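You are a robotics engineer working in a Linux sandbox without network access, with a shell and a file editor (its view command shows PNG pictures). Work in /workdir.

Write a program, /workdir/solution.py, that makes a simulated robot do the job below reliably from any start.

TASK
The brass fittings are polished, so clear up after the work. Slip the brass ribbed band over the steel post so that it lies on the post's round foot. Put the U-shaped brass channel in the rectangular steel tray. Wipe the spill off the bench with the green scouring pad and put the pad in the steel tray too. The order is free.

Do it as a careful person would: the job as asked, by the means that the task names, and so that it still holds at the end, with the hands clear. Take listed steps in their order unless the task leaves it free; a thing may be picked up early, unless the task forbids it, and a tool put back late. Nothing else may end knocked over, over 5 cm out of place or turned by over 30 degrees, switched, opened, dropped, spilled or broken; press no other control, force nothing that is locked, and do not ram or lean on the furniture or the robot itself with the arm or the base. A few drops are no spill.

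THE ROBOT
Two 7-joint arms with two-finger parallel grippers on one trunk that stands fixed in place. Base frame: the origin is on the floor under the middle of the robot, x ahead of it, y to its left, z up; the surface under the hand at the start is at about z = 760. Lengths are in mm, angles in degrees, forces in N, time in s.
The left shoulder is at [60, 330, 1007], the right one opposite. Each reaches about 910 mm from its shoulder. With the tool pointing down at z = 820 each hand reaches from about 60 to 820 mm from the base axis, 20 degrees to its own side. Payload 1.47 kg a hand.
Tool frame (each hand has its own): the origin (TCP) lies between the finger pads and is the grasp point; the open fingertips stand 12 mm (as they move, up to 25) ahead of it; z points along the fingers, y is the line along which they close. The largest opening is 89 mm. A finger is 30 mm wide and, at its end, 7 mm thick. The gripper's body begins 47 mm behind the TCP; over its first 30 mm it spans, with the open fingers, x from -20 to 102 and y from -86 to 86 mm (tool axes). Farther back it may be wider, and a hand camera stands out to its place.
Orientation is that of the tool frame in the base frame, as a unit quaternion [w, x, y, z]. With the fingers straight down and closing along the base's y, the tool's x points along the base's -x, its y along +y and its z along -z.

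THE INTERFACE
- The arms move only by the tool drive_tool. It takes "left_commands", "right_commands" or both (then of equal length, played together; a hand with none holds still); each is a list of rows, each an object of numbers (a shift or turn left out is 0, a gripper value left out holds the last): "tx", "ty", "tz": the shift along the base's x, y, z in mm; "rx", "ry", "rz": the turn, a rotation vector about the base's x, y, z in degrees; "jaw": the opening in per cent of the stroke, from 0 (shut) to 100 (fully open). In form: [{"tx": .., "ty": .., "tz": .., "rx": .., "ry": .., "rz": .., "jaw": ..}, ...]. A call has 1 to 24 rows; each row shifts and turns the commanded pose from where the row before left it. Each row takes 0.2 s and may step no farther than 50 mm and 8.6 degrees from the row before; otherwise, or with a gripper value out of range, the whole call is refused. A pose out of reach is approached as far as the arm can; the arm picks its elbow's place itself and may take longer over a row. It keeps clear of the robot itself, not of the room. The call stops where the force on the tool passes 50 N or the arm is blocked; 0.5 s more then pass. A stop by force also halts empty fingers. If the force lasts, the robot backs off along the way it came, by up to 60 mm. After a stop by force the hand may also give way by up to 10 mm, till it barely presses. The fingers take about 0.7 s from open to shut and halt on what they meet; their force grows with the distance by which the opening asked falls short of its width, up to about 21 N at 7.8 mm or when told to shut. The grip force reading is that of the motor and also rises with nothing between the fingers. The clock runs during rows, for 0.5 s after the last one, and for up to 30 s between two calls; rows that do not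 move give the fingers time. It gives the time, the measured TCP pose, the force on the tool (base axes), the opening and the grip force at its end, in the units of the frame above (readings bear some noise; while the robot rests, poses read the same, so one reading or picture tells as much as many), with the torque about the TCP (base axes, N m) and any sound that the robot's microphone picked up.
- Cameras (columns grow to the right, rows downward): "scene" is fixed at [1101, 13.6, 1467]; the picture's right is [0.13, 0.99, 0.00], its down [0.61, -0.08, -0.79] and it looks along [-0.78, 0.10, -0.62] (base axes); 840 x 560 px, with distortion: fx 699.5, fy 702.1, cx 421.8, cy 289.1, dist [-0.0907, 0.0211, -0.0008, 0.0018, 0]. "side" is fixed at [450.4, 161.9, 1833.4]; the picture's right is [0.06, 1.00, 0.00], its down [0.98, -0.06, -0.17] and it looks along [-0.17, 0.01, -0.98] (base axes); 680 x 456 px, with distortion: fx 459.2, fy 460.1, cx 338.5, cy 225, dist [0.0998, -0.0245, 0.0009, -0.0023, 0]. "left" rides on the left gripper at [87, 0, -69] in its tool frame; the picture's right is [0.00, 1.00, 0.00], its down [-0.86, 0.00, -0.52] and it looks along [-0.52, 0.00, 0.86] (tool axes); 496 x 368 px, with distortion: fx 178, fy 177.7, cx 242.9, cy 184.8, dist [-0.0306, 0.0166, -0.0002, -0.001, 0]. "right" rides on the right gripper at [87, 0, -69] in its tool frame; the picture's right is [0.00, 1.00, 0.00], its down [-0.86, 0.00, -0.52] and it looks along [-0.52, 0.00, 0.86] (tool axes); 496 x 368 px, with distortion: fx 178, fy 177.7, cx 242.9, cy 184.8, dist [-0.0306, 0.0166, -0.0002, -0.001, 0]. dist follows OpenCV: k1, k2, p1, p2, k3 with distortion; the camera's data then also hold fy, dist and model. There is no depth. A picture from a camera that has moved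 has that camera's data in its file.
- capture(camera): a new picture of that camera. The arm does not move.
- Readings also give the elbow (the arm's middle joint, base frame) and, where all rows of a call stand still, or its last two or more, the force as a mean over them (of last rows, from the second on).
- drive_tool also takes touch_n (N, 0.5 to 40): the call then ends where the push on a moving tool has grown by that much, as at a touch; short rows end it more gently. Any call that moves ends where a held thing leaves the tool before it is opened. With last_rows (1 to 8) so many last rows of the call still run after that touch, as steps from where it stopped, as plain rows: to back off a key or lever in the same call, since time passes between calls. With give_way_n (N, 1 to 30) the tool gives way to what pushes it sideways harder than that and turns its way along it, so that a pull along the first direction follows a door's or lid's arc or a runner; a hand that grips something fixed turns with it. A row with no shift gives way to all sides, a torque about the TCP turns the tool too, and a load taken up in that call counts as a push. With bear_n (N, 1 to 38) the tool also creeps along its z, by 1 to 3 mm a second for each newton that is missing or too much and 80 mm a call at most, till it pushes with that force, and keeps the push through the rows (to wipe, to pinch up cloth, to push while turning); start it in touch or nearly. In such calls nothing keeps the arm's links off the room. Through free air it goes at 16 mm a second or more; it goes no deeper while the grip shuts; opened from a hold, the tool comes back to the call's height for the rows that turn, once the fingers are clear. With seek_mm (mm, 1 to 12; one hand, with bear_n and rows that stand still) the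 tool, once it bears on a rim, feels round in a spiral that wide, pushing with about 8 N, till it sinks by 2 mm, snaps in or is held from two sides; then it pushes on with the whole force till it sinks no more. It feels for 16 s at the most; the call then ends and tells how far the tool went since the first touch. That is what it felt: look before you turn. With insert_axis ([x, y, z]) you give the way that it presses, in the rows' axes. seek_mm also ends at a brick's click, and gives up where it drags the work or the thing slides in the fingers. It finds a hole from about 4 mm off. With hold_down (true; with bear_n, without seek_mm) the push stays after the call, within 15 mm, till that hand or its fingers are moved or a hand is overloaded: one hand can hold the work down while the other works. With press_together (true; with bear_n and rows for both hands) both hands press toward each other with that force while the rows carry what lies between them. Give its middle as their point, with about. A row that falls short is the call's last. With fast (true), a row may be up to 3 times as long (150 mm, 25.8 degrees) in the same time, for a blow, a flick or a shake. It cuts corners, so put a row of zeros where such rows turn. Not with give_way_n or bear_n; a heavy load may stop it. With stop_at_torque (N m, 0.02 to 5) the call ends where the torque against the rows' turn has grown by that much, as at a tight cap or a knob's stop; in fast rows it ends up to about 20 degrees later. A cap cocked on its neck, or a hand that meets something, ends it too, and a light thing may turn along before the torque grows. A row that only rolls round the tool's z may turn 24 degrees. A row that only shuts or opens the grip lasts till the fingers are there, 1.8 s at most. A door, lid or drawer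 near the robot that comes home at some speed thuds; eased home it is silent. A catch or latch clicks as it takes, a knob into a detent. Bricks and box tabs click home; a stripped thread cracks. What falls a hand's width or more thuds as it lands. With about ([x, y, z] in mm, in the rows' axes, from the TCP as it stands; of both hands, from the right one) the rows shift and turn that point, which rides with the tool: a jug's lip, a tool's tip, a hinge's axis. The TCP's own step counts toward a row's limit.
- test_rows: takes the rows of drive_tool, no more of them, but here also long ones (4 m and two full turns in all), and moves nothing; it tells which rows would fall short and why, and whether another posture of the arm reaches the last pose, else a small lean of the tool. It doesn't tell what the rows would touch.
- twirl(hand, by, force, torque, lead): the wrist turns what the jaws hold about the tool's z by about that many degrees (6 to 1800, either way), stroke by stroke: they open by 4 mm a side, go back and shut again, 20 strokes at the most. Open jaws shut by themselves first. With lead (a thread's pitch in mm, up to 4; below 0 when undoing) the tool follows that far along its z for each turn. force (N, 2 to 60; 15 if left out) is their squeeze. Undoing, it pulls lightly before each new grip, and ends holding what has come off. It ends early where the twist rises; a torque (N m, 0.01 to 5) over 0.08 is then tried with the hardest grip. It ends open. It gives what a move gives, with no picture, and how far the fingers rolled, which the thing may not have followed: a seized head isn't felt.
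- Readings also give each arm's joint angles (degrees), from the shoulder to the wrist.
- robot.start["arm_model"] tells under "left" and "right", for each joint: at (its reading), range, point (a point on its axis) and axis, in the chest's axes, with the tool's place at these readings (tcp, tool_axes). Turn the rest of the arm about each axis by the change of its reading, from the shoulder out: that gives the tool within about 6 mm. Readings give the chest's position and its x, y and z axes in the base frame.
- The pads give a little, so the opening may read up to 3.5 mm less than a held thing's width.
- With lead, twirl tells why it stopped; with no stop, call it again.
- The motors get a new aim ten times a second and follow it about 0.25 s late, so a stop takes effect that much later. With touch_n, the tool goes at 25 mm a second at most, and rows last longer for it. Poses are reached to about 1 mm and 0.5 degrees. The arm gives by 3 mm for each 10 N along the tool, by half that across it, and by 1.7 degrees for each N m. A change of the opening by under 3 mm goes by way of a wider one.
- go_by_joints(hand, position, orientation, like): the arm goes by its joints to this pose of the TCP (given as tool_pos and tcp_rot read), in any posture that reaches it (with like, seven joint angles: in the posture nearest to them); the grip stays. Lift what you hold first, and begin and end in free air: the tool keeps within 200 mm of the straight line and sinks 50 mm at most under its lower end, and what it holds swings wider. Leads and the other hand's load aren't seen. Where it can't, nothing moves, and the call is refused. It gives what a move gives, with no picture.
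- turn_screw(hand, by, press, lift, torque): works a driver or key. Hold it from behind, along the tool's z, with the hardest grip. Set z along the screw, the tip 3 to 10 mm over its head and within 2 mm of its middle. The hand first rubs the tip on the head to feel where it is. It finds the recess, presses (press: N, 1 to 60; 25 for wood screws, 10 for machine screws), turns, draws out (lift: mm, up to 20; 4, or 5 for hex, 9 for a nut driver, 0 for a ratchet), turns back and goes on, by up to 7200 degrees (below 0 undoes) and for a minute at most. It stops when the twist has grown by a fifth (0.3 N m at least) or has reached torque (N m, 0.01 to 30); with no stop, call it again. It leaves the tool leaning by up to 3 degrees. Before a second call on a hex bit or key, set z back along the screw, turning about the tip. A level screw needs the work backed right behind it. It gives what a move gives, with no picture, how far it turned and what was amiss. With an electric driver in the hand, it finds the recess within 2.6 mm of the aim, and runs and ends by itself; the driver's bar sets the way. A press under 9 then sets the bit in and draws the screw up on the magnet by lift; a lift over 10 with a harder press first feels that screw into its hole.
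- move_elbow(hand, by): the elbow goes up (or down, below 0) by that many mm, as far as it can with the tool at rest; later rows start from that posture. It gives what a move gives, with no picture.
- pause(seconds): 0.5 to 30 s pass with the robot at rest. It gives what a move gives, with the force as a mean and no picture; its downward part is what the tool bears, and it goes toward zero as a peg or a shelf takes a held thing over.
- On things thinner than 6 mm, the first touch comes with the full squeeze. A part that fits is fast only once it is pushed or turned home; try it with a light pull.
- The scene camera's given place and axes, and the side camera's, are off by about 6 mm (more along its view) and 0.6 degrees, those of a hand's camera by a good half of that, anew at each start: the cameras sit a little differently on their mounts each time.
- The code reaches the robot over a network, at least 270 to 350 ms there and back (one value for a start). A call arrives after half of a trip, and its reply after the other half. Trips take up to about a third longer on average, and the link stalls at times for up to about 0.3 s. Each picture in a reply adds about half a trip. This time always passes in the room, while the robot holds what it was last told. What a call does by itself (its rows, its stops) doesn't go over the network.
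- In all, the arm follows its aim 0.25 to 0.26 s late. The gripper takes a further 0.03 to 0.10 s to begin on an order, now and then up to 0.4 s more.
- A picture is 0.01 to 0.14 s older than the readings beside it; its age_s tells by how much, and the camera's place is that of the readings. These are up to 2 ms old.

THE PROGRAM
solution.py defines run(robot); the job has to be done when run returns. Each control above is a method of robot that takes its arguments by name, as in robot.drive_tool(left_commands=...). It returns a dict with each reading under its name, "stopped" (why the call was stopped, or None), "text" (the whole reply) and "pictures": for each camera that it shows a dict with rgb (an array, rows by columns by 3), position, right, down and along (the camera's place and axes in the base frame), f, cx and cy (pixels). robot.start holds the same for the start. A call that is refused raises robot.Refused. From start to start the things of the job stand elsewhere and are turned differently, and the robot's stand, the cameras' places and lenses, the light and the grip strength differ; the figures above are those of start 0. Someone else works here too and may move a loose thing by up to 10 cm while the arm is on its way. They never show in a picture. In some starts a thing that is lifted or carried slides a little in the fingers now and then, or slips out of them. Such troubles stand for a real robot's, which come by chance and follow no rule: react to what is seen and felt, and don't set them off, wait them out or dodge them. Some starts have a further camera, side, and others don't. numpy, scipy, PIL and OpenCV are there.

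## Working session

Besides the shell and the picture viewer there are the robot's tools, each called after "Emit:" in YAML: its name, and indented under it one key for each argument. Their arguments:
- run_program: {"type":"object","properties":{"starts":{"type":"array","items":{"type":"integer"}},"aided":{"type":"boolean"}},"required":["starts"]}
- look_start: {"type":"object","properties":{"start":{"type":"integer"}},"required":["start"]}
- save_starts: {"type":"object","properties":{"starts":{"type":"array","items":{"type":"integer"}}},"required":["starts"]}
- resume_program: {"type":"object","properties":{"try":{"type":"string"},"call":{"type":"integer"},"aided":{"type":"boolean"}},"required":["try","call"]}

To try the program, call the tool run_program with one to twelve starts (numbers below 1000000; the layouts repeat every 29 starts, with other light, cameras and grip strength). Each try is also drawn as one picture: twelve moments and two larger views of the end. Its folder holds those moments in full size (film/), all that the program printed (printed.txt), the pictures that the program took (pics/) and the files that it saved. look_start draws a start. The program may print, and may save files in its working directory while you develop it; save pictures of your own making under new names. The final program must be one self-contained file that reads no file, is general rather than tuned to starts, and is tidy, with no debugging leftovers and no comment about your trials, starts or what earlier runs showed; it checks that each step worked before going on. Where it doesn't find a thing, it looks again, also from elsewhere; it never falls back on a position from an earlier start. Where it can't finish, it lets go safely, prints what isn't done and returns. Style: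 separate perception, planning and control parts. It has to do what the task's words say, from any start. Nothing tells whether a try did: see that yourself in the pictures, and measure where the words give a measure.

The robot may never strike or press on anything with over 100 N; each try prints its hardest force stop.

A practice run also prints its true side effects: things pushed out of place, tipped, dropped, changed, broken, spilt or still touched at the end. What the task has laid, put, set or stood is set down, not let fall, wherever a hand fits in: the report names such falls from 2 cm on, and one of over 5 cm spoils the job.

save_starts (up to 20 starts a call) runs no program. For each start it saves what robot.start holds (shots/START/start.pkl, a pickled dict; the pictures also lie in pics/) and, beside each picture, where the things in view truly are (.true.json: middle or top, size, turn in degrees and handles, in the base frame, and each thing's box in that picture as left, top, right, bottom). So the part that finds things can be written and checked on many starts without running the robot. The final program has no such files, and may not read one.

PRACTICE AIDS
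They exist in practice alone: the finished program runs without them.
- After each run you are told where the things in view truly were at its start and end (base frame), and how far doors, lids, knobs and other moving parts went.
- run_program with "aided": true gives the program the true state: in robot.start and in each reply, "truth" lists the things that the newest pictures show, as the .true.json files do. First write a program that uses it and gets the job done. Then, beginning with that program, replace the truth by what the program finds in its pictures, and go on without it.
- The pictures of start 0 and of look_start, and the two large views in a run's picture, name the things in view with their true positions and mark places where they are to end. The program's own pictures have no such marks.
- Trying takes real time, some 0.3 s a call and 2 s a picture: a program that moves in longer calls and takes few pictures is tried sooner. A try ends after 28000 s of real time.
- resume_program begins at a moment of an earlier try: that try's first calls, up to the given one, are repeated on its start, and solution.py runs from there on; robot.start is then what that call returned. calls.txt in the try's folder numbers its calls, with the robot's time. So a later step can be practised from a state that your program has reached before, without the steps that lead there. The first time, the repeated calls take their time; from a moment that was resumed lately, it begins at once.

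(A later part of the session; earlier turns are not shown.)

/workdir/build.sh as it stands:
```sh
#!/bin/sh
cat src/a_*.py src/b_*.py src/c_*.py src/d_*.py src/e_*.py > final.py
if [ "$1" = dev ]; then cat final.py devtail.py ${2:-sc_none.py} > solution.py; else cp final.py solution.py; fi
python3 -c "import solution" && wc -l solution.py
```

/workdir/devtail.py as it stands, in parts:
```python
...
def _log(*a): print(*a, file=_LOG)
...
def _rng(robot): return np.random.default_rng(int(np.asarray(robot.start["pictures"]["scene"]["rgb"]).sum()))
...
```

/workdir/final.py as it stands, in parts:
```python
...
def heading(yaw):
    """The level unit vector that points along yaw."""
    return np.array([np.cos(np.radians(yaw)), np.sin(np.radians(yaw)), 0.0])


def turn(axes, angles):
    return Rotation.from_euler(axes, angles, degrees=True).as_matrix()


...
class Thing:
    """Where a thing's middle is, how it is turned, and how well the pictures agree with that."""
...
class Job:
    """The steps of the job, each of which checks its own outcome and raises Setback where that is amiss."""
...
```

```bash
cd /workdir && for r in 016_start4{1,2,3,4,5,6,7,8} 009_start8 009_start9; do echo $r $(grep -m1 plan_pad_grasp runs/$r/log.txt | cut -c25-140); grep -m1 -B1 -A2 "bear_n" runs/$r/log.txt | cut -c1-130; done; grep -m1 -A8 plan_pad_grasp runs/016_start45/log.txt | grep capture
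```

```text
016_start41 Grasp(name='pad', pose=Pose(([708.2, 470.2, 790.4]), yaw=-102.09475517272949, tilt=0.0), opening=44.0, width=10.5)
26 t=72 drive 14 {'touch_n': 4.0}  [709.2 469.5 789.8] F [-0.3  0.3  1.1] op 43.6 0.1 [-7 50 -7 73  6 57 62] stopped in row 10 (le
27 t=75 drive 7 {'bear_n': 8.0} [0] [711.8 470.3 792.5] F [0.8 0.4 7.2] op 9.8 26.7 [-7 50 -7 72  6 57 62] 
28 t=78 drive 7   [709.4 469.3 869.2] F [-0.1  0.2  0.1] op 9.3 25.2 [-7 45 -8 68  6 68 63] 
29 t=80 drive 4   [709.5 469.1 869.2] F [-0.4  0.3 -0.4] op 9.3 25.4 [-7 45 -8 68  6 68 63] 
016_start42 Grasp(name='pad', pose=Pose(([608.4, 421.6, 790.4]), yaw=-102.52880382537842, tilt=0.0), opening=44.0, width=10.5)
26 t=70 drive 14 {'touch_n': 4.0}  [609.3 420.3 789.8] F [-0.3 -0.2  1.5] op 43.9 0.1 [ -5  30  -4 107   3  43  66] stopped in row
27 t=74 drive 7 {'bear_n': 8.0} [0] [612.8 420.3 792.2] F [ 1.2 -1.6  8.3] op 10.7 19.7 [ -5  30  -4 107   3  43  66] 
28 t=76 drive 7   [609.7 420.6 868.8] F [-0.6 -0.5 -0.7] op 9.4 17.7 [ -4  23  -5 104   2  54  67] 
29 t=78 drive 4   [609.8 420.7 868.8] F [-0.2  0.1 -0.1] op 9.4 17.1 [ -4  23  -5 104   2  54  67] 
016_start43 Grasp(name='pad', pose=Pose(([658.4, 421.4, 790.4]), yaw=-101.76829242706299, tilt=0.0), opening=44.0, width=10.5)
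26 t=66 drive 14 {'touch_n': 4.0}  [658.4 421.1 789.7] F [-0.1  0.2  1.6] op 43.9 0.0 [-3 38 -6 93  5 49 66] stopped in row 9 (lef
27 t=69 drive 7 {'bear_n': 8.0} [0] [660.7 421.7 793. ] F [-0.3  0.7  9.3] op 8.7 27.8 [-3 38 -6 93  5 48 66] 
28 t=71 drive 7   [657.6 420.6 868.6] F [-0.1 -0.3 -0.8] op 8.7 27.8 [-3 32 -7 90  4 58 67] 
29 t=73 drive 4   [657.8 420.6 868.6] F [0.4 0.7 0.1] op 8.7 27.3 [-3 32 -7 90  4 58 67] 
016_start44 Grasp(name='pad', pose=Pose(([608.4, 421.4, 790.4]), yaw=-102.09475326538086, tilt=0.0), opening=44.0, width=10.5)
26 t=66 drive 14 {'touch_n': 4.0}  [609.  421.9 789.7] F [-0.5  0.9  1.7] op 43.6 0.1 [  1  30 -12 107   9  43  63] stopped in row
27 t=69 drive 7 {'bear_n': 8.0} [0] [611.8 421.4 792.5] F [0.5 0.6 8.6] op 9.7 27.4 [  1  30 -12 107   8  44  63] 
28 t=71 drive 7   [608.8 421.5 868.9] F [ 0.2  0.3 -0.9] op 8.5 25.0 [  2  23 -13 104   6  54  64] 
29 t=73 drive 4   [609.1 422.  869. ] F [-0.4 -0.3  0.5] op 8.5 25.3 [  2  23 -13 104   6  54  64] 
016_start45 Grasp(name='pad', pose=Pose(([659.2, 422.4, 790.4]), yaw=-102.52880764007568, tilt=0.0), opening=44.0, width=10.5)
27 t=65 drive 14 {'touch_n': 4.0}  [660.4 421.1 790. ] F [-0.1  0.6  2.6] op 44.5 0.2 [-4 38 -6 93  5 49 66] stopped in row 10 (le
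28 t=68 drive 7 {'bear_n': 8.0} [0] [663.1 420.7 791.7] F [0.4 0.  7.3] op 10.3 28.3 [-4 39 -6 92  5 49 66] 
29 t=71 drive 7   [659.5 421.2 867.9] F [ 0.1  1.1 -0.8] op 9.4 27.1 [-3 32 -7 90  4 58 66] 
30 t=72 drive 4   [660.5 421.  867.3] F [ 0.3 -0.3  0.3] op 9.4 26.9 [-3 32 -7 90  4 58 66] 
016_start46 Grasp(name='pad', pose=Pose(([658.6, 422.3, 790.4]), yaw=-102.09475231170654, tilt=0.0), opening=44.0, width=10.5)
27 t=66 drive 14 {'touch_n': 4.0}  [659.9 422.9 790.1] F [-0.5  0.7  1.5] op 44.2 0.0 [-4 39 -6 92  5 50 66] stopped in row 9 (lef
28 t=70 drive 7 {'bear_n': 8.0} [0] [662.  422.8 792.4] F [1.2 0.  8.1] op 10.0 25.5 [-4 38 -6 93  5 49 66] 
29 t=72 drive 7   [658.7 423.  868.8] F [-0.1  0.6 -0.5] op 9.2 22.6 [-3 32 -7 90  4 59 66] 
30 t=74 drive 4   [658.9 423.  869.1] F [ 0.  -0.3 -0.3] op 9.2 23.4 [-3 32 -7 90  4 59 66] 
016_start47 Grasp(name='pad', pose=Pose(([659.2, 421.6, 790.4]), yaw=-102.52880382537842, tilt=0.0), opening=44.0, width=10.5)
26 t=70 drive 14 {'touch_n': 4.0}  [660.3 421.4 790.1] F [-0.6 -0.2  1. ] op 43.8 0.7 [-4 38 -6 93  5 48 66] stopped in row 11 (le
27 t=73 drive 7 {'bear_n': 8.0} [0] [662.9 420.9 791.1] F [2.1 0.6 6.1] op 11.8 27.5 [-4 38 -6 93  5 49 66] 
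28 t=75 drive 7   [659.1 421.4 867.4] F [ 0.1 -0.4 -1. ] op 11.4 27.5 [-3 32 -7 90  4 58 66] 
29 t=77 drive 4   [659.4 421.4 867.7] F [-0.1 -0.5  0.7] op 11.4 26.8 [-3 32 -7 90  4 58 66] 
016_start48 Grasp(name='pad', pose=Pose(([608.9, 371.1, 790.4]), yaw=-101.76828193664551, tilt=0.0), opening=44.0, width=10.5)
28 t=74 drive 14 {'touch_n': 4.0}  [609.7 371.9 790. ] F [-0.7  0.4  1.6] op 43.8 0.1 [  4  29  -9 109   6  43  70] stopped in row
29 t=77 drive 7 {'bear_n': 8.0} [0] [611.  372.  793.1] F [-0.8  0.1  8.1] op 9.4 26.9 [  4  29  -9 108   6  43  70] 
30 t=79 drive 7   [607.3 372.6 869.3] F [ 0.6  0.9 -0.4] op 9.0 26.2 [  4  21 -10 106   4  53  71] 
31 t=81 drive 4   [607.4 372.3 869. ] F [-0.7  0.  -0.8] op 9.0 26.4 [  4  21 -10 106   4  53  71] 
009_start8 Grasp(pose=Pose(([659.5, 471.7, 790.4]), yaw=-102.09475612640381, tilt=0.0), opening=44.0, width=10.5)
81 t=158 drive 14 {'touch_n': 4.0}  [660.8 472.5 790.1] F [-0.1 -0.1  0.8] op 43.3 0.3 [-17  40   5  90  -4  50  67] stopped in ro
82 t=162 drive 7 {'bear_n': 8.0} [0] [662.8 471.4 791.3] F [2.2 0.3 8.1] op 11.3 25.4 [-17  40   5  90  -4  50  67] 
83 t=164 drive 9   [660.7 472.4 868.7] F [ 0.1  0.2 -0.2] op 11.0 24.6 [-17  34   5  87  -3  60  66] 
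84 t=165 drive 2   [660.8 471.6 874.9] F [ 0.   0.  -0.5] op 11.0 24.0 [-17  34   5  86  -3  61  66] 
009_start9 Grasp(pose=Pose(([658.8, 421.8, 790.4]), yaw=-101.76828956604004, tilt=0.0), opening=44.0, width=10.5)
79 t=163 drive 14 {'touch_n': 4.0}  [659.8 421.5 789.8] F [ 0.  -0.5  0.8] op 44.2 0.2 [-14  38   6  94  -5  48  73] stopped in ro
80 t=166 drive 7 {'bear_n': 8.0} [0] [662.1 420.4 791.4] F [ 0.2 -0.8  8.8] op 10.6 25.6 [-14  38   6  93  -5  48  72] 
81 t=168 drive 9   [658.5 421.5 868.5] F [-1.1  0.5 -0.7] op 9.5 23.4 [-14  32   6  90  -4  58  72] 
82 t=170 drive 2   [660.  421.  875.1] F [ 0.8  0.4 -0.2] op 9.5 22.8 [-14  31   6  90  -4  58  72] 
25 capture left
```

```bash
cd /workdir && cat > sc_d.py <<'EOF'
_CASES = [("survey", "tray"), ("survey", "channel"), ("survey", "pad"), ("look", "channel"), ("look", "band"), ("look", "pad"),
          ("blind", "channel"), ("blind", "band"), ("blind", "pad"), ("lookpost", "band"), ("survey", "band")]
def _scenario(robot):
    r = _rng(robot); when, name = _CASES[r.integers(len(_CASES))]
    off = heading(r.uniform(0, 360)) * (r.uniform(70, 100) if when == "survey" else r.uniform(15, 60) if when == "blind" else r.uniform(20, 100))
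    rot = turn("z", r.uniform(-20, 20))
    _log("MODE", when, name, off); print("MODE", when, name, off)
    done = []
    def stale(job, name):
        t = job.scene.things[name]; job.scene.things[name] = Thing(t.position + off, rot @ t.axes, t.score); done.append(1)
        _log("STALE", name, job.scene.things[name].position)
        return job.scene.things[name]
    if when == "survey":
        f = Job.survey
        def survey(job):
            f(job)
            if not done: stale(job, name)
        Job.survey = survey
    else:
        f = Job.look_at
        def look_at(job, n):
            t = f(job, n)
            if n == name and not done:
                if when == "blind": job.dragged.add(n)
                if when == "lookpost": stale(job, "post"); return t
                return stale(job, n)
            return t
        Job.look_at = look_at
    return []
EOF
./build.sh dev sc_d.py
```

```text
1689 solution.py
```

Emit:
run_program:
  starts: [58,59,60,61,62,63,64,65,66,67]
  aided: true

```text
start 58: the program ran to its end; ended at 328 s after 142 calls; force stops 0; side effects: none; picture: runs/017_start58/film.png
truly, at the start (base frame, mm): brass ribbed band middle [399.0, 459.0, 775.0], turned 39.0 degrees; ring post top [500.0, 40.0, 766.0], turned -90.0 degrees; brass channel middle [393.0, 247.0, 780.0], turned 4.0 degrees; steel tray middle [397.0, -144.0, 780.0], turned 14.0 degrees; scouring pad middle [620.0, 369.0, 765.0]; steel tray top [397.0, -144.0, 764.0], turned -76.0 degrees; ring post middle [500.0, 40.0, 843.0], turned -90.0 degrees; stone chip middle [659.0, 408.0, 765.0], turned -161.0 degrees; stone chip middle [617.0, 617.0, 763.0], turned 69.0 degrees; stone chip middle [658.0, 344.0, 763.0], turned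 -125.0 degrees; sheet offcut middle [603.0, 652.0, 761.0], turned -90.0 degrees; stone chip middle [641.0, 628.0, 764.0], turned -32.0 degrees; stone chip middle [648.0, 265.0, 767.0], turned -33.0 degrees; stone chip middle [668.0, 282.0, 764.0], turned -17.0 degrees; stone chip middle [715.0, 365.0, 762.0], turned -72.0 degrees; stone chip middle [642.0, 673.0, 766.0], turned -1.0 degrees
truly, at the end (base frame, mm): brass ribbed band middle [500.0, 42.0, 781.0], turned 24.0 degrees; ring post top [500.0, 40.0, 766.0], turned -90.0 degrees; brass channel middle [338.0, -160.0, 784.0], turned 14.0 degrees; steel tray middle [397.0, -144.0, 780.0], turned 14.0 degrees; scouring pad middle [436.0, -142.0, 771.0]; steel tray top [397.0, -144.0, 764.0], turned -76.0 degrees; stone chip middle [659.0, 410.0, 764.0], turned -166.0 degrees; stone chip middle [658.0, 344.0, 763.0], turned -125.0 degrees; stone chip middle [648.0, 265.0, 767.0], turned -33.0 degrees; stone chip middle [668.0, 282.0, 764.0], turned -17.0 degrees; stone chip middle [617.0, 617.0, 763.0], turned 69.0 degrees; stone chip middle [715.0, 365.0, 762.0], turned -72.0 degrees; stone chip middle [701.0, 308.0, 763.0], turned -40.0 degrees; stone chip middle [660.0, 230.0, 768.0], turned -59.0 degrees; stone chip middle [641.0, 628.0, 764.0], turned -32.0 degrees; sheet offcut middle [603.0, 652.0, 761.0], turned -90.0 degrees
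MODE survey channel [ 30.8 -88.2   0. ]
The job is done.

start 59: the program ran to its end; ended at 784 s after 323 calls; force stops 0; side effects: none; picture: runs/017_start59/film.png
truly, at the start (base frame, mm): brass ribbed band middle [406.0, 499.0, 775.0], turned 8.0 degrees; ring post top [600.0, 40.0, 766.0], turned -90.0 degrees; brass channel middle [416.0, 335.0, 780.0], turned 59.0 degrees; steel tray middle [508.0, -196.0, 780.0], turned -178.0 degrees; scouring pad middle [720.0, 369.0, 765.0]; steel tray top [508.0, -196.0, 764.0], turned 92.0 degrees; ring post middle [600.0, 40.0, 843.0], turned -90.0 degrees; rusty plate middle [746.0, 17.0, 761.0], turned -90.0 degrees
truly, at the end (base frame, mm): brass ribbed band middle [599.0, 43.0, 781.0], turned -2.0 degrees; ring post top [600.0, 40.0, 766.0], turned -90.0 degrees; brass channel middle [448.0, -195.0, 784.0], turned 3.0 degrees; steel tray middle [508.0, -196.0, 780.0], turned -178.0 degrees; scouring pad middle [548.0, -182.0, 771.0]; steel tray top [508.0, -196.0, 764.0], turned 92.0 degrees; stone chip middle [758.0, 410.0, 764.0], turned -168.0 degrees; stone chip middle [758.0, 344.0, 763.0], turned -125.0 degrees; stone chip middle [717.0, 617.0, 763.0], turned 69.0 degrees; stone chip middle [748.0, 265.0, 767.0], turned -33.0 degrees; stone chip middle [768.0, 282.0, 764.0], turned -17.0 degrees; sheet offcut middle [703.0, 652.0, 761.0], turned -90.0 degrees; stone chip middle [741.0, 628.0, 764.0], turned -32.0 degrees; stone chip middle [760.0, 230.0, 768.0], turned -59.0 degrees; stone chip middle [801.0, 308.0, 763.0], turned -40.0 degrees; stone chip middle [815.0, 364.0, 762.0], turned -72.0 degrees
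MODE survey band [77.5 -5.5  0. ]
Setback: the place of the spill can't be seen
Setback: the place of the spill can't be seen
Setback: the place of the spill can't be seen
Setback: the pad has slipped from the fingers
Not done: the spill isn't known to be wiped up.

start 60: the program ran to its end; ended at 325 s after 149 calls; force stops 0; side effects: none; picture: runs/017_start60/film.png
truly, at the start (base frame, mm): brass ribbed band middle [557.0, 228.0, 775.0], turned 66.0 degrees; ring post top [550.0, 90.0, 766.0], turned -90.0 degrees; brass channel middle [417.0, 319.0, 780.0], turned 89.0 degrees; steel tray middle [469.0, -164.0, 780.0], turned 146.0 degrees; scouring pad middle [669.0, 419.0, 765.0]; steel tray top [469.0, -164.0, 764.0], turned 56.0 degrees; ring post middle [550.0, 90.0, 843.0], turned -90.0 degrees; angle iron middle [699.0, 241.0, 777.0], turned 171.0 degrees; stone chip middle [698.0, 316.0, 767.0], turned -33.0 degrees; stone chip middle [710.0, 280.0, 768.0], turned -59.0 degrees
truly, at the end (base frame, mm): brass ribbed band middle [549.0, 92.0, 781.0], turned 53.0 degrees; ring post top [550.0, 90.0, 766.0], turned -90.0 degrees; brass channel middle [424.0, -131.0, 784.0], turned -34.0 degrees; steel tray middle [469.0, -164.0, 780.0], turned 146.0 degrees; scouring pad middle [502.0, -192.0, 771.0]; steel tray top [469.0, -164.0, 764.0], turned 56.0 degrees; stone chip middle [708.0, 394.0, 763.0], turned -125.0 degrees; stone chip middle [708.0, 461.0, 764.0], turned -170.0 degrees; stone chip middle [698.0, 316.0, 767.0], turned -33.0 degrees; stone chip middle [718.0, 332.0, 764.0], turned -17.0 degrees; stone chip middle [710.0, 280.0, 768.0], turned -59.0 degrees; stone chip middle [751.0, 358.0, 763.0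], turned -40.0 degrees; angle iron middle [699.0, 241.0, 777.0], turned 171.0 degrees; stone chip middle [745.0, 309.0, 763.0], turned 16.0 degrees; stone chip middle [767.0, 329.0, 763.0], turned -1.0 degrees; stone chip middle [749.0, 277.0, 765.0], turned -80.0 degrees
MODE survey band [-72.8  23.6   0. ]
The job is done.

start 61: the program ran to its end; ended at 454 s after 199 calls; force stops 0; side effects: none; picture: runs/017_start61/film.png
truly, at the start (base frame, mm): brass ribbed band middle [517.0, 572.0, 775.0], turned -123.0 degrees; ring post top [500.0, 90.0, 766.0], turned -90.0 degrees; brass channel middle [515.0, 209.0, 780.0], turned 1.0 degrees; steel tray middle [420.0, -154.0, 780.0], turned -24.0 degrees; scouring pad middle [619.0, 419.0, 765.0]; steel tray top [420.0, -154.0, 764.0], turned -114.0 degrees; ring post middle [500.0, 90.0, 843.0], turned -90.0 degrees; rusty plate middle [646.0, 68.0, 761.0], turned -90.0 degrees; scrap plate middle [646.0, 158.0, 761.0], turned -90.0 degrees; angle iron middle [649.0, 241.0, 777.0], turned 171.0 degrees; cement flake middle [744.0, 20.0, 762.0], turned 29.0 degrees; stone chip middle [648.0, 316.0, 767.0], turned -33.0 degrees; stone chip middle [658.0, 395.0, 763.0], turned -125.0 degrees; stone chip middle [659.0, 459.0, 765.0], turned -161.0 degrees; stone chip middle [668.0, 332.0, 764.0], turned -17.0 degrees; stone chip middle [660.0, 280.0, 768.0], turned -59.0 degrees
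truly, at the end (base frame, mm): brass ribbed band middle [502.0, 91.0, 781.0], turned -3.0 degrees; ring post top [500.0, 90.0, 766.0], turned -90.0 degrees; brass channel middle [389.0, -141.0, 784.0], turned -24.0 degrees; steel tray middle [420.0, -154.0, 780.0], turned -24.0 degrees; scouring pad middle [485.0, -187.0, 770.0]; steel tray top [420.0, -154.0, 764.0], turned -114.0 degrees; stone chip middle [658.0, 395.0, 763.0], turned -125.0 degrees; stone chip middle [657.0, 463.0, 764.0], turned -177.0 degrees; stone chip middle [648.0, 316.0, 767.0], turned -33.0 degrees; stone chip middle [668.0, 332.0, 764.0], turned -17.0 degrees; stone chip middle [660.0, 280.0, 768.0], turned -59.0 degrees; stone chip middle [701.0, 358.0, 763.0], turned -40.0 degrees; stone chip middle [715.0, 415.0, 762.0], turned -72.0 degrees; stone chip middle [695.0, 309.0, 763.0], turned 16.0 degrees; angle iron middle [649.0, 241.0, 777.0], turned 171.0 degrees; stone chip middle [717.0, 329.0, 763.0], turned -1.0 degrees
MODE blind band [-9.4 23.2  0. ]
Setback: the band has slid too far in the fingers
The job is done.

start 62: the program ran to its end; ended at 420 s after 177 calls; force stops 0; side effects: none; picture: runs/017_start62/film.png
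truly, at the start (base frame, mm): brass ribbed band middle [503.0, 472.0, 775.0], turned 74.0 degrees; ring post top [550.0, 40.0, 766.0], turned -90.0 degrees; brass channel middle [387.0, 313.0, 780.0], turned 16.0 degrees; steel tray middle [430.0, -163.0, 780.0], turned 171.0 degrees; scouring pad middle [670.0, 369.0, 765.0]; steel tray top [430.0, -163.0, 764.0], turned 81.0 degrees; ring post middle [550.0, 40.0, 843.0], turned -90.0 degrees; rusty plate middle [696.0, 18.0, 761.0], turned -90.0 degrees; scrap plate middle [696.0, 108.0, 761.0], turned -90.0 degrees; angle iron middle [699.0, 191.0, 777.0], turned 171.0 degrees; stone chip middle [710.0, 230.0, 768.0], turned -59.0 degrees; stone chip middle [698.0, 265.0, 767.0], turned -33.0 degrees
truly, at the end (base frame, mm): brass ribbed band middle [548.0, 43.0, 781.0], turned 64.0 degrees; ring post top [550.0, 40.0, 766.0], turned -90.0 degrees; brass channel middle [370.0, -152.0, 784.0], turned -10.0 degrees; steel tray middle [430.0, -163.0, 780.0], turned 171.0 degrees; scouring pad middle [487.0, -177.0, 772.0]; steel tray top [430.0, -163.0, 764.0], turned 81.0 degrees; stone chip middle [708.0, 410.0, 764.0], turned -168.0 degrees; stone chip middle [708.0, 344.0, 763.0], turned -125.0 degrees; stone chip middle [698.0, 265.0, 767.0], turned -33.0 degrees; stone chip middle [667.0, 617.0, 763.0], turned 69.0 degrees; stone chip middle [718.0, 282.0, 764.0], turned -17.0 degrees; sheet offcut middle [653.0, 652.0, 761.0], turned -90.0 degrees; stone chip middle [765.0, 365.0, 762.0], turned -72.0 degrees; stone chip middle [751.0, 308.0, 763.0], turned -40.0 degrees; stone chip middle [710.0, 230.0, 768.0], turned -59.0 degrees; stone chip middle [691.0, 628.0, 764.0], turned -32.0 degrees
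MODE look pad [ -6.7 -79.6   0. ]
Setback: from close by the pad doesn't lie as it seemed to
The job is done.

start 63: the program ran to its end; ended at 424 s after 178 calls; force stops 0; side effects: none; picture: runs/017_start63/film.png
truly, at the start (base frame, mm): brass ribbed band middle [477.0, 463.0, 775.0], turned 134.0 degrees; ring post top [500.0, 90.0, 766.0], turned -90.0 degrees; brass channel middle [346.0, 300.0, 780.0], turned -144.0 degrees; steel tray middle [406.0, -181.0, 780.0], turned 3.0 degrees; scouring pad middle [620.0, 419.0, 765.0]; steel tray top [406.0, -181.0, 764.0], turned -87.0 degrees; ring post middle [500.0, 90.0, 843.0], turned -90.0 degrees; rusty plate middle [646.0, 68.0, 761.0], turned -90.0 degrees; scrap plate middle [646.0, 158.0, 761.0], turned -90.0 degrees
truly, at the end (base frame, mm): brass ribbed band middle [501.0, 92.0, 781.0], turned 124.0 degrees; ring post top [500.0, 90.0, 766.0], turned -90.0 degrees; brass channel middle [343.0, -192.0, 784.0], turned -165.0 degrees; steel tray middle [406.0, -181.0, 780.0], turned 3.0 degrees; scouring pad middle [457.0, -187.0, 773.0]; steel tray top [406.0, -181.0, 764.0], turned -87.0 degrees; stone chip middle [658.0, 394.0, 763.0], turned -125.0 degrees; stone chip middle [659.0, 460.0, 764.0], turned -166.0 degrees; stone chip middle [648.0, 315.0, 767.0], turned -33.0 degrees; stone chip middle [668.0, 332.0, 764.0], turned -17.0 degrees; stone chip middle [660.0, 280.0, 768.0], turned -59.0 degrees; stone chip middle [701.0, 358.0, 763.0], turned -40.0 degrees; stone chip middle [715.0, 415.0, 762.0], turned -72.0 degrees; stone chip middle [695.0, 309.0, 763.0], turned 16.0 degrees; angle iron middle [649.0, 241.0, 777.0], turned 171.0 degrees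; stone chip middle [717.0, 329.0, 763.0], turned -1.0 degrees
MODE blind channel [38.8 26.6  0. ]
Setback: the channel doesn't show in the tray
The job is done.

start 64: the program ran to its end; ended at 412 s after 185 calls; force stops 0; side effects: none; picture: runs/017_start64/film.png
truly, at the start (base frame, mm): brass ribbed band middle [551.0, 527.0, 775.0], turned -34.0 degrees; ring post top [550.0, 40.0, 766.0], turned -90.0 degrees; brass channel middle [401.0, 258.0, 780.0], turned 100.0 degrees; steel tray middle [450.0, -174.0, 780.0], turned 19.0 degrees; scouring pad middle [669.0, 369.0, 765.0]; steel tray top [450.0, -174.0, 764.0], turned -71.0 degrees; ring post middle [550.0, 40.0, 843.0], turned -90.0 degrees; stone chip middle [709.0, 409.0, 765.0], turned -161.0 degrees; stone chip middle [708.0, 345.0, 763.0], turned -125.0 degrees; stone chip middle [698.0, 266.0, 767.0], turned -33.0 degrees; stone chip middle [667.0, 617.0, 763.0], turned 69.0 degrees; stone chip middle [718.0, 282.0, 764.0], turned -17.0 degrees; sheet offcut middle [652.0, 652.0, 761.0], turned -90.0 degrees; stone chip middle [765.0, 365.0, 762.0], turned -72.0 degrees; stone chip middle [690.0, 628.0, 764.0], turned -32.0 degrees; stone chip middle [751.0, 308.0, 763.0], turned -40.0 degrees
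truly, at the end (base frame, mm): brass ribbed band middle [550.0, 43.0, 781.0], turned -45.0 degrees; ring post top [550.0, 40.0, 766.0], turned -90.0 degrees; brass channel middle [394.0, -190.0, 784.0], turned 20.0 degrees; steel tray middle [450.0, -174.0, 780.0], turned 20.0 degrees; scouring pad middle [501.0, -158.0, 770.0]; steel tray top [450.0, -174.0, 764.0], turned -70.0 degrees; stone chip middle [708.0, 411.0, 764.0], turned -170.0 degrees; stone chip middle [708.0, 345.0, 763.0], turned -125.0 degrees; stone chip middle [698.0, 266.0, 767.0], turned -33.0 degrees; stone chip middle [718.0, 282.0, 764.0], turned -17.0 degrees; sheet offcut middle [652.0, 652.0, 761.0], turned -90.0 degrees; stone chip middle [765.0, 365.0, 762.0], turned -72.0 degrees; stone chip middle [751.0, 308.0, 763.0], turned -40.0 degrees; stone chip middle [710.0, 230.0, 768.0], turned -59.0 degrees; stone chip middle [690.0, 628.0, 764.0], turned -32.0 degrees; stone chip middle [745.0, 259.0, 763.0], turned 16.0 degrees
MODE look channel [ 4.3 59.9  0. ]
Setback: from close by the channel doesn't lie as it seemed to
The job is done.

start 65: the program ran to its end; ended at 336 s after 150 calls; force stops 0; side effects: none; picture: runs/017_start65/film.png
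truly, at the start (base frame, mm): brass ribbed band middle [537.0, 311.0, 775.0], turned 122.0 degrees; ring post top [550.0, 90.0, 766.0], turned -90.0 degrees; brass channel middle [403.0, 326.0, 780.0], turned -3.0 degrees; steel tray middle [477.0, -188.0, 780.0], turned -9.0 degrees; scouring pad middle [669.0, 419.0, 765.0]; steel tray top [477.0, -188.0, 764.0], turned -99.0 degrees; ring post middle [550.0, 90.0, 843.0], turned -90.0 degrees; stone chip middle [698.0, 316.0, 767.0], turned -33.0 degrees; angle iron middle [699.0, 241.0, 777.0], turned 171.0 degrees; stone chip middle [710.0, 280.0, 768.0], turned -59.0 degrees; stone chip middle [718.0, 332.0, 764.0], turned -17.0 degrees; stone chip middle [708.0, 395.0, 763.0], turned -125.0 degrees; scrap plate middle [696.0, 158.0, 761.0], turned -90.0 degrees; stone chip middle [709.0, 459.0, 765.0], turned -161.0 degrees; stone chip middle [745.0, 309.0, 763.0], turned 16.0 degrees; stone chip middle [749.0, 277.0, 765.0], turned -80.0 degrees
truly, at the end (base frame, mm): brass ribbed band middle [551.0, 93.0, 781.0], turned 117.0 degrees; ring post top [550.0, 90.0, 766.0], turned -90.0 degrees; brass channel middle [419.0, -174.0, 784.0], turned -9.0 degrees; steel tray middle [477.0, -188.0, 780.0], turned -9.0 degrees; scouring pad middle [509.0, -189.0, 772.0]; steel tray top [477.0, -188.0, 764.0], turned -99.0 degrees; stone chip middle [708.0, 394.0, 763.0], turned -125.0 degrees; stone chip middle [708.0, 460.0, 764.0], turned -168.0 degrees; stone chip middle [698.0, 316.0, 767.0], turned -33.0 degrees; stone chip middle [718.0, 332.0, 764.0], turned -17.0 degrees; stone chip middle [710.0, 280.0, 768.0], turned -59.0 degrees; stone chip middle [751.0, 358.0, 763.0], turned -40.0 degrees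; angle iron middle [699.0, 241.0, 777.0], turned 171.0 degrees; stone chip middle [765.0, 415.0, 762.0], turned -72.0 degrees; stone chip middle [745.0, 309.0, 763.0], turned 16.0 degrees; stone chip middle [767.0, 329.0, 763.0], turned -1.0 degrees
MODE survey channel [68.2 61.5  0. ]
The job is done.

start 66: the program ran to its end; ended at 370 s after 172 calls; force stops 0; side effects: none; picture: runs/017_start66/film.png
truly, at the start (base frame, mm): brass ribbed band middle [449.0, 514.0, 775.0], turned 82.0 degrees; ring post top [550.0, 140.0, 766.0], turned -90.0 degrees; brass channel middle [548.0, 260.0, 780.0], turned 23.0 degrees; steel tray middle [467.0, -114.0, 780.0], turned -133.0 degrees; scouring pad middle [670.0, 469.0, 765.0]; steel tray top [467.0, -114.0, 764.0], turned 137.0 degrees; ring post middle [550.0, 140.0, 843.0], turned -90.0 degrees; rusty plate middle [696.0, 118.0, 761.0], turned -90.0 degrees; scrap plate middle [696.0, 208.0, 761.0], turned -90.0 degrees; stone chip middle [698.0, 365.0, 767.0], turned -33.0 degrees; angle iron middle [699.0, 291.0, 777.0], turned 171.0 degrees; stone chip middle [710.0, 330.0, 768.0], turned -59.0 degrees; cement flake middle [795.0, 70.0, 762.0], turned 29.0 degrees; stone chip middle [718.0, 382.0, 764.0], turned -17.0 degrees; polish tin middle [700.0, -240.0, 774.0], turned -90.0 degrees
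truly, at the end (base frame, mm): brass ribbed band middle [550.0, 142.0, 781.0], turned 81.0 degrees; ring post top [550.0, 140.0, 766.0], turned -90.0 degrees; brass channel middle [509.0, -69.0, 784.0], turned 48.0 degrees; steel tray middle [467.0, -114.0, 780.0], turned -133.0 degrees; scouring pad middle [432.0, -162.0, 772.0]; steel tray top [467.0, -114.0, 764.0], turned 137.0 degrees; stone chip middle [698.0, 365.0, 767.0], turned -33.0 degrees; stone chip middle [708.0, 444.0, 763.0], turned -125.0 degrees; stone chip middle [718.0, 382.0, 764.0], turned -17.0 degrees; stone chip middle [710.0, 330.0, 768.0], turned -59.0 degrees; stone chip middle [709.0, 510.0, 764.0], turned -168.0 degrees; angle iron middle [699.0, 291.0, 777.0], turned 171.0 degrees; ring post middle [550.0, 140.0, 843.0], turned -90.0 degrees; stone chip middle [751.0, 408.0, 763.0], turned -40.0 degrees; stone chip middle [745.0, 359.0, 763.0], turned 16.0 degrees; stone chip middle [749.0, 327.0, 765.0], turned -80.0 degrees
MODE survey band [-27.9 -84.4   0. ]
The job is done.

start 67: the program ran to its end; ended at 423 s after 185 calls; force stops 0; side effects: none; picture: runs/017_start67/film.png
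truly, at the start (base frame, mm): brass ribbed band middle [460.0, 545.0, 775.0], turned -31.0 degrees; ring post top [550.0, 90.0, 766.0], turned -90.0 degrees; brass channel middle [363.0, 402.0, 780.0], turned -146.0 degrees; steel tray middle [459.0, -185.0, 780.0], turned -94.0 degrees; scouring pad middle [670.0, 419.0, 765.0]; steel tray top [459.0, -185.0, 764.0], turned 176.0 degrees; ring post middle [550.0, 90.0, 843.0], turned -90.0 degrees; rusty plate middle [696.0, 68.0, 761.0], turned -90.0 degrees; scrap plate middle [696.0, 158.0, 761.0], turned -90.0 degrees; stone chip middle [709.0, 458.0, 765.0], turned -161.0 degrees; stone chip middle [708.0, 394.0, 763.0], turned -125.0 degrees; stone chip middle [667.0, 667.0, 763.0], turned 69.0 degrees; cement flake middle [795.0, 20.0, 762.0], turned 29.0 degrees; sheet offcut middle [653.0, 702.0, 761.0], turned -90.0 degrees; stone chip middle [698.0, 315.0, 767.0], turned -33.0 degrees; polish tin middle [700.0, -290.0, 774.0], turned -90.0 degrees
truly, at the end (base frame, mm): brass ribbed band middle [551.0, 92.0, 781.0], turned -43.0 degrees; ring post top [550.0, 90.0, 766.0], turned -90.0 degrees; brass channel middle [466.0, -125.0, 784.0], turned 86.0 degrees; steel tray middle [459.0, -185.0, 780.0], turned -94.0 degrees; scouring pad middle [445.0, -220.0, 772.0]; steel tray top [459.0, -185.0, 764.0], turned 176.0 degrees; stone chip middle [708.0, 394.0, 763.0], turned -125.0 degrees; stone chip middle [707.0, 465.0, 764.0], turned -180.0 degrees; stone chip middle [698.0, 315.0, 767.0], turned -33.0 degrees; stone chip middle [718.0, 332.0, 764.0], turned -17.0 degrees; stone chip middle [710.0, 280.0, 768.0], turned -59.0 degrees; stone chip middle [751.0, 358.0, 763.0], turned -40.0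 degrees; angle iron middle [699.0, 241.0, 777.0], turned 171.0 degrees; stone chip middle [765.0, 415.0, 762.0], turned -72.0 degrees; stone chip middle [745.0, 309.0, 763.0], turned 16.0 degrees; stone chip middle [767.0, 329.0, 763.0], turned -1.0 degrees
MODE look pad [ 34.9 -75.3   0. ]
Setback: from close by the pad doesn't lie as it seemed to
The job is done.
```

```bash
cd /workdir && sed -n '/plan_pad_grasp/,$p' runs/017_start59/log.txt | grep -E "TRUTH sc|plan_insp|wet|SETB|spill|capture left|bear_n|find tray|find post|find band" | cut -c1-230 | head -44; grep -m1 "spill" runs/017_start59/log.txt; grep -h "wet" runs/01[367]*/log.txt | awk '{print $4}' | sort | uniq -c
```

```text
84 capture left
88 t=207 drive 7 {'bear_n': 8.0} [0] [711.3 372.2 792. ] F [ 1.4 -0.3  8.7] op 10.1 26.5 [-2 47 -2 78  2 55 74] 
   plan_inspection [0.1s] [Pose(([463.1, 105.2, 905. ]), yaw=-105.0, tilt=0.0), Pose(([437.2,   8.6, 905. ]), yaw=-104.99999999999997, tilt=0.0)]
93 capture left
      TRUTH scouring pad [465.0, 102.0, 870.0] None
95 capture left
      TRUTH scouring pad [438.0, 6.0, 871.0] None
   wet 6906 seen 1.00
99 t=231 drive 10 {'bear_n': 8.0}  [418.3  84.8 792.6] F [0.6 3.  8.9] op 9.4 23.7 [ 25  11   9 136  -4  33 112] 
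100 t=234 drive 11 {'bear_n': 8.0}  [457.1 180.8 792.9] F [-1.2 -2.9  8.2] op 9.4 24.0 [ 16   9   4 138  -1  32  96] 
101 t=238 drive 12 {'bear_n': 8.0}  [439.   67.1 792.8] F [0.  3.1 8.5] op 9.4 23.1 [ 27  15   8 130  -4  35 113] 
102 t=241 drive 12 {'bear_n': 8.0}  [479.6 174.7 792.9] F [ 0.3 -2.4  7.6] op 9.4 23.8 [ 16  13   4 133  -2  34  96] 
103 t=244 drive 13 {'bear_n': 8.0}  [461.2  59.7 792.8] F [0.4 2.3 8.5] op 9.4 23.7 [ 27  19   7 125  -4  37 112] 
104 t=248 drive 13 {'bear_n': 8.0}  [503.1 167.8 792.8] F [-0.2 -2.4  7. ] op 9.4 23.8 [ 17  17   3 128  -2  36  96] 
105 t=251 drive 13 {'bear_n': 8.0}  [484.6  53.2 792.8] F [0.3 2.9 9. ] op 9.4 23.9 [ 28  22   6 120  -4  39 111] 
106 t=255 drive 12 {'bear_n': 8.0}  [524.5 155.5 792.9] F [-1.2 -2.1  7.1] op 9.4 23.6 [ 18  20   3 122  -2  38  96] 
   plan_inspection [0.1s] [Pose(([463.1, 105.2, 905. ]), yaw=-105.0, tilt=0.0), Pose(([437.2,   8.6, 905. ]), yaw=-104.99999999999997, tilt=0.0)]
110 capture left
      TRUTH scouring pad [466.0, 104.0, 869.0] None
112 capture left
      TRUTH scouring pad [440.0, 6.0, 872.0] None
   wet 1625 seen 1.00
118 t=282 drive 1 {'bear_n': 8.0}  [527.1 112.  794.6] F [0.4 1.6 4.2] op 8.8 24.1 [   2   25   24  118  -16   40 -114] 
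119 t=283 drive 1 {'bear_n': 8.0}  [527.2 112.  794.5] F [0.2 1.1 5.5] op 8.8 23.5 [   2   25   24  118  -16   40 -114] 
120 t=284 drive 1 {'bear_n': 8.0}  [527.6 112.1 794.2] F [-0.2  1.5  6.6] op 8.8 23.3 [   2   25   24  118  -16   40 -114] 
121 t=285 drive 4 {'bear_n': 8.0}  [495.9 103.  793.4] F [2.6 0.8 7.9] op 9.3 23.8 [   2   21   26  124  -15   38 -112] 
122 t=288 drive 7 {'bear_n': 8.0}  [543.7 142.4 793.2] F [-1.2 -2.2  7.7] op 9.3 23.9 [  -2   26   24  117  -15   41 -119] 
123 t=290 drive 6 {'bear_n': 8.0}  [493.4 126.3 793.3] F [2.9 1.5 7.4] op 9.3 23.5 [  -1   19   26  126  -14   36 -115] 
   plan_inspection [0.1s] [Pose(([463.1, 105.2, 905. ]), yaw=-105.0, tilt=0.0), Pose(([437.2,   8.6, 905. ]), yaw=-104.99999999999997, tilt=0.0)]
128 capture left
      TRUTH scouring pad [465.0, 104.0, 870.0] None
130 capture left
      TRUTH scouring pad [437.0, 6.0, 869.0] None
   wet 30 seen 1.00
134 t=317 drive 1 {'bear_n': 8.0}  [543.3  92.9 795.4] F [ 0.  -0.3  3.3] op 9.0 23.6 [ 13  27  14 112  -9  42 137] 
135 t=318 drive 1 {'bear_n': 8.0}  [543.5  93.2 794.9] F [-0.8 -0.2  5.7] op 9.0 24.4 [ 13  27  14 112  -9  42 137] 
   plan_inspection [0.1s] [Pose(([463.1, 105.2, 905. ]), yaw=-105.0, tilt=0.0), Pose(([437.2,   8.6, 905. ]), yaw=-104.99999999999997, tilt=0.0)]
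139 capture left
      TRUTH scouring pad [467.0, 107.0, 871.0] None
141 capture left
      TRUTH scouring pad [440.0, 9.0, 869.0] None
   wet 0 seen 1.00
143 capture left
      TRUTH scouring pad [552.0, -183.0, 847.0] None
   spill (5893.75, array([467. , 119.7, 760. ])) edge 375.0
      1 0.43
      1 0.44
      1 0.49
      5 0.99
     75 1.00
```

```bash
cd /workdir && sed -n '/^141 capture/,$p' runs/017_start59/log.txt | grep -E "TRUTH sc|plan_insp|wet|SETB|spill|capture left|find pad" | cut -c1-230 | head -30; grep -h "   spill" runs/01[3-7]*/log.txt | awk '{print $2}' | sort | uniq -c | sort -k2 | head -8
```

```text
141 capture left
      TRUTH scouring pad [440.0, 9.0, 869.0] None
   wet 0 seen 1.00
143 capture left
      TRUTH scouring pad [552.0, -183.0, 847.0] None
152 capture left
      TRUTH scouring pad [553.0, -193.0, 773.0] None
   find pad [ 553.  -193.5  763.5] yaw 90 up 1.00 s=0.76 ERR [ 0.  -0.5 -9.5] -90 [0.0s]
156 capture left
158 capture left
160 capture left
162 capture left
164 capture left
   find pad [ 553.7 -193.7  763.5] yaw 90 up 1.00 s=0.79 ERR [ 0.7 -0.7 -9.5] -90 [1.2s]
   spill (1031.25, array([705.6, 652.9, 760. ])) edge 375.0
167 capture left
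169 capture left
   find pad [ 554.9 -192.5  763.5] yaw 90 up 1.00 s=0.75 ERR [ 1.9  0.5 -9.5] -90 [0.1s]
176 capture left
   plan_inspection [0.1s] [Pose(([502.5, 184.1, 905. ]), yaw=-89.99999999999999, tilt=0.0), Pose(([502.5,  84.1, 905. ]), yaw=-89.99999999999999, tilt=0.0)]
184 capture left
      TRUTH scouring pad [506.0, 183.0, 876.0] None
186 capture left
      TRUTH scouring pad [505.0, 83.0, 876.0] None
   wet 8 seen 0.43
SETBACK the place of the spill can't be seen
198 capture left
      TRUTH scouring pad [552.0, -185.0, 774.0] None
200 capture left
202 capture left
      1 (1031.25,
      1 (5387.5,
      1 (5462.5,
      1 (5625.0,
      1 (5631.25,
      1 (5637.5,
      1 (5650.0,
      1 (5718.75,
```

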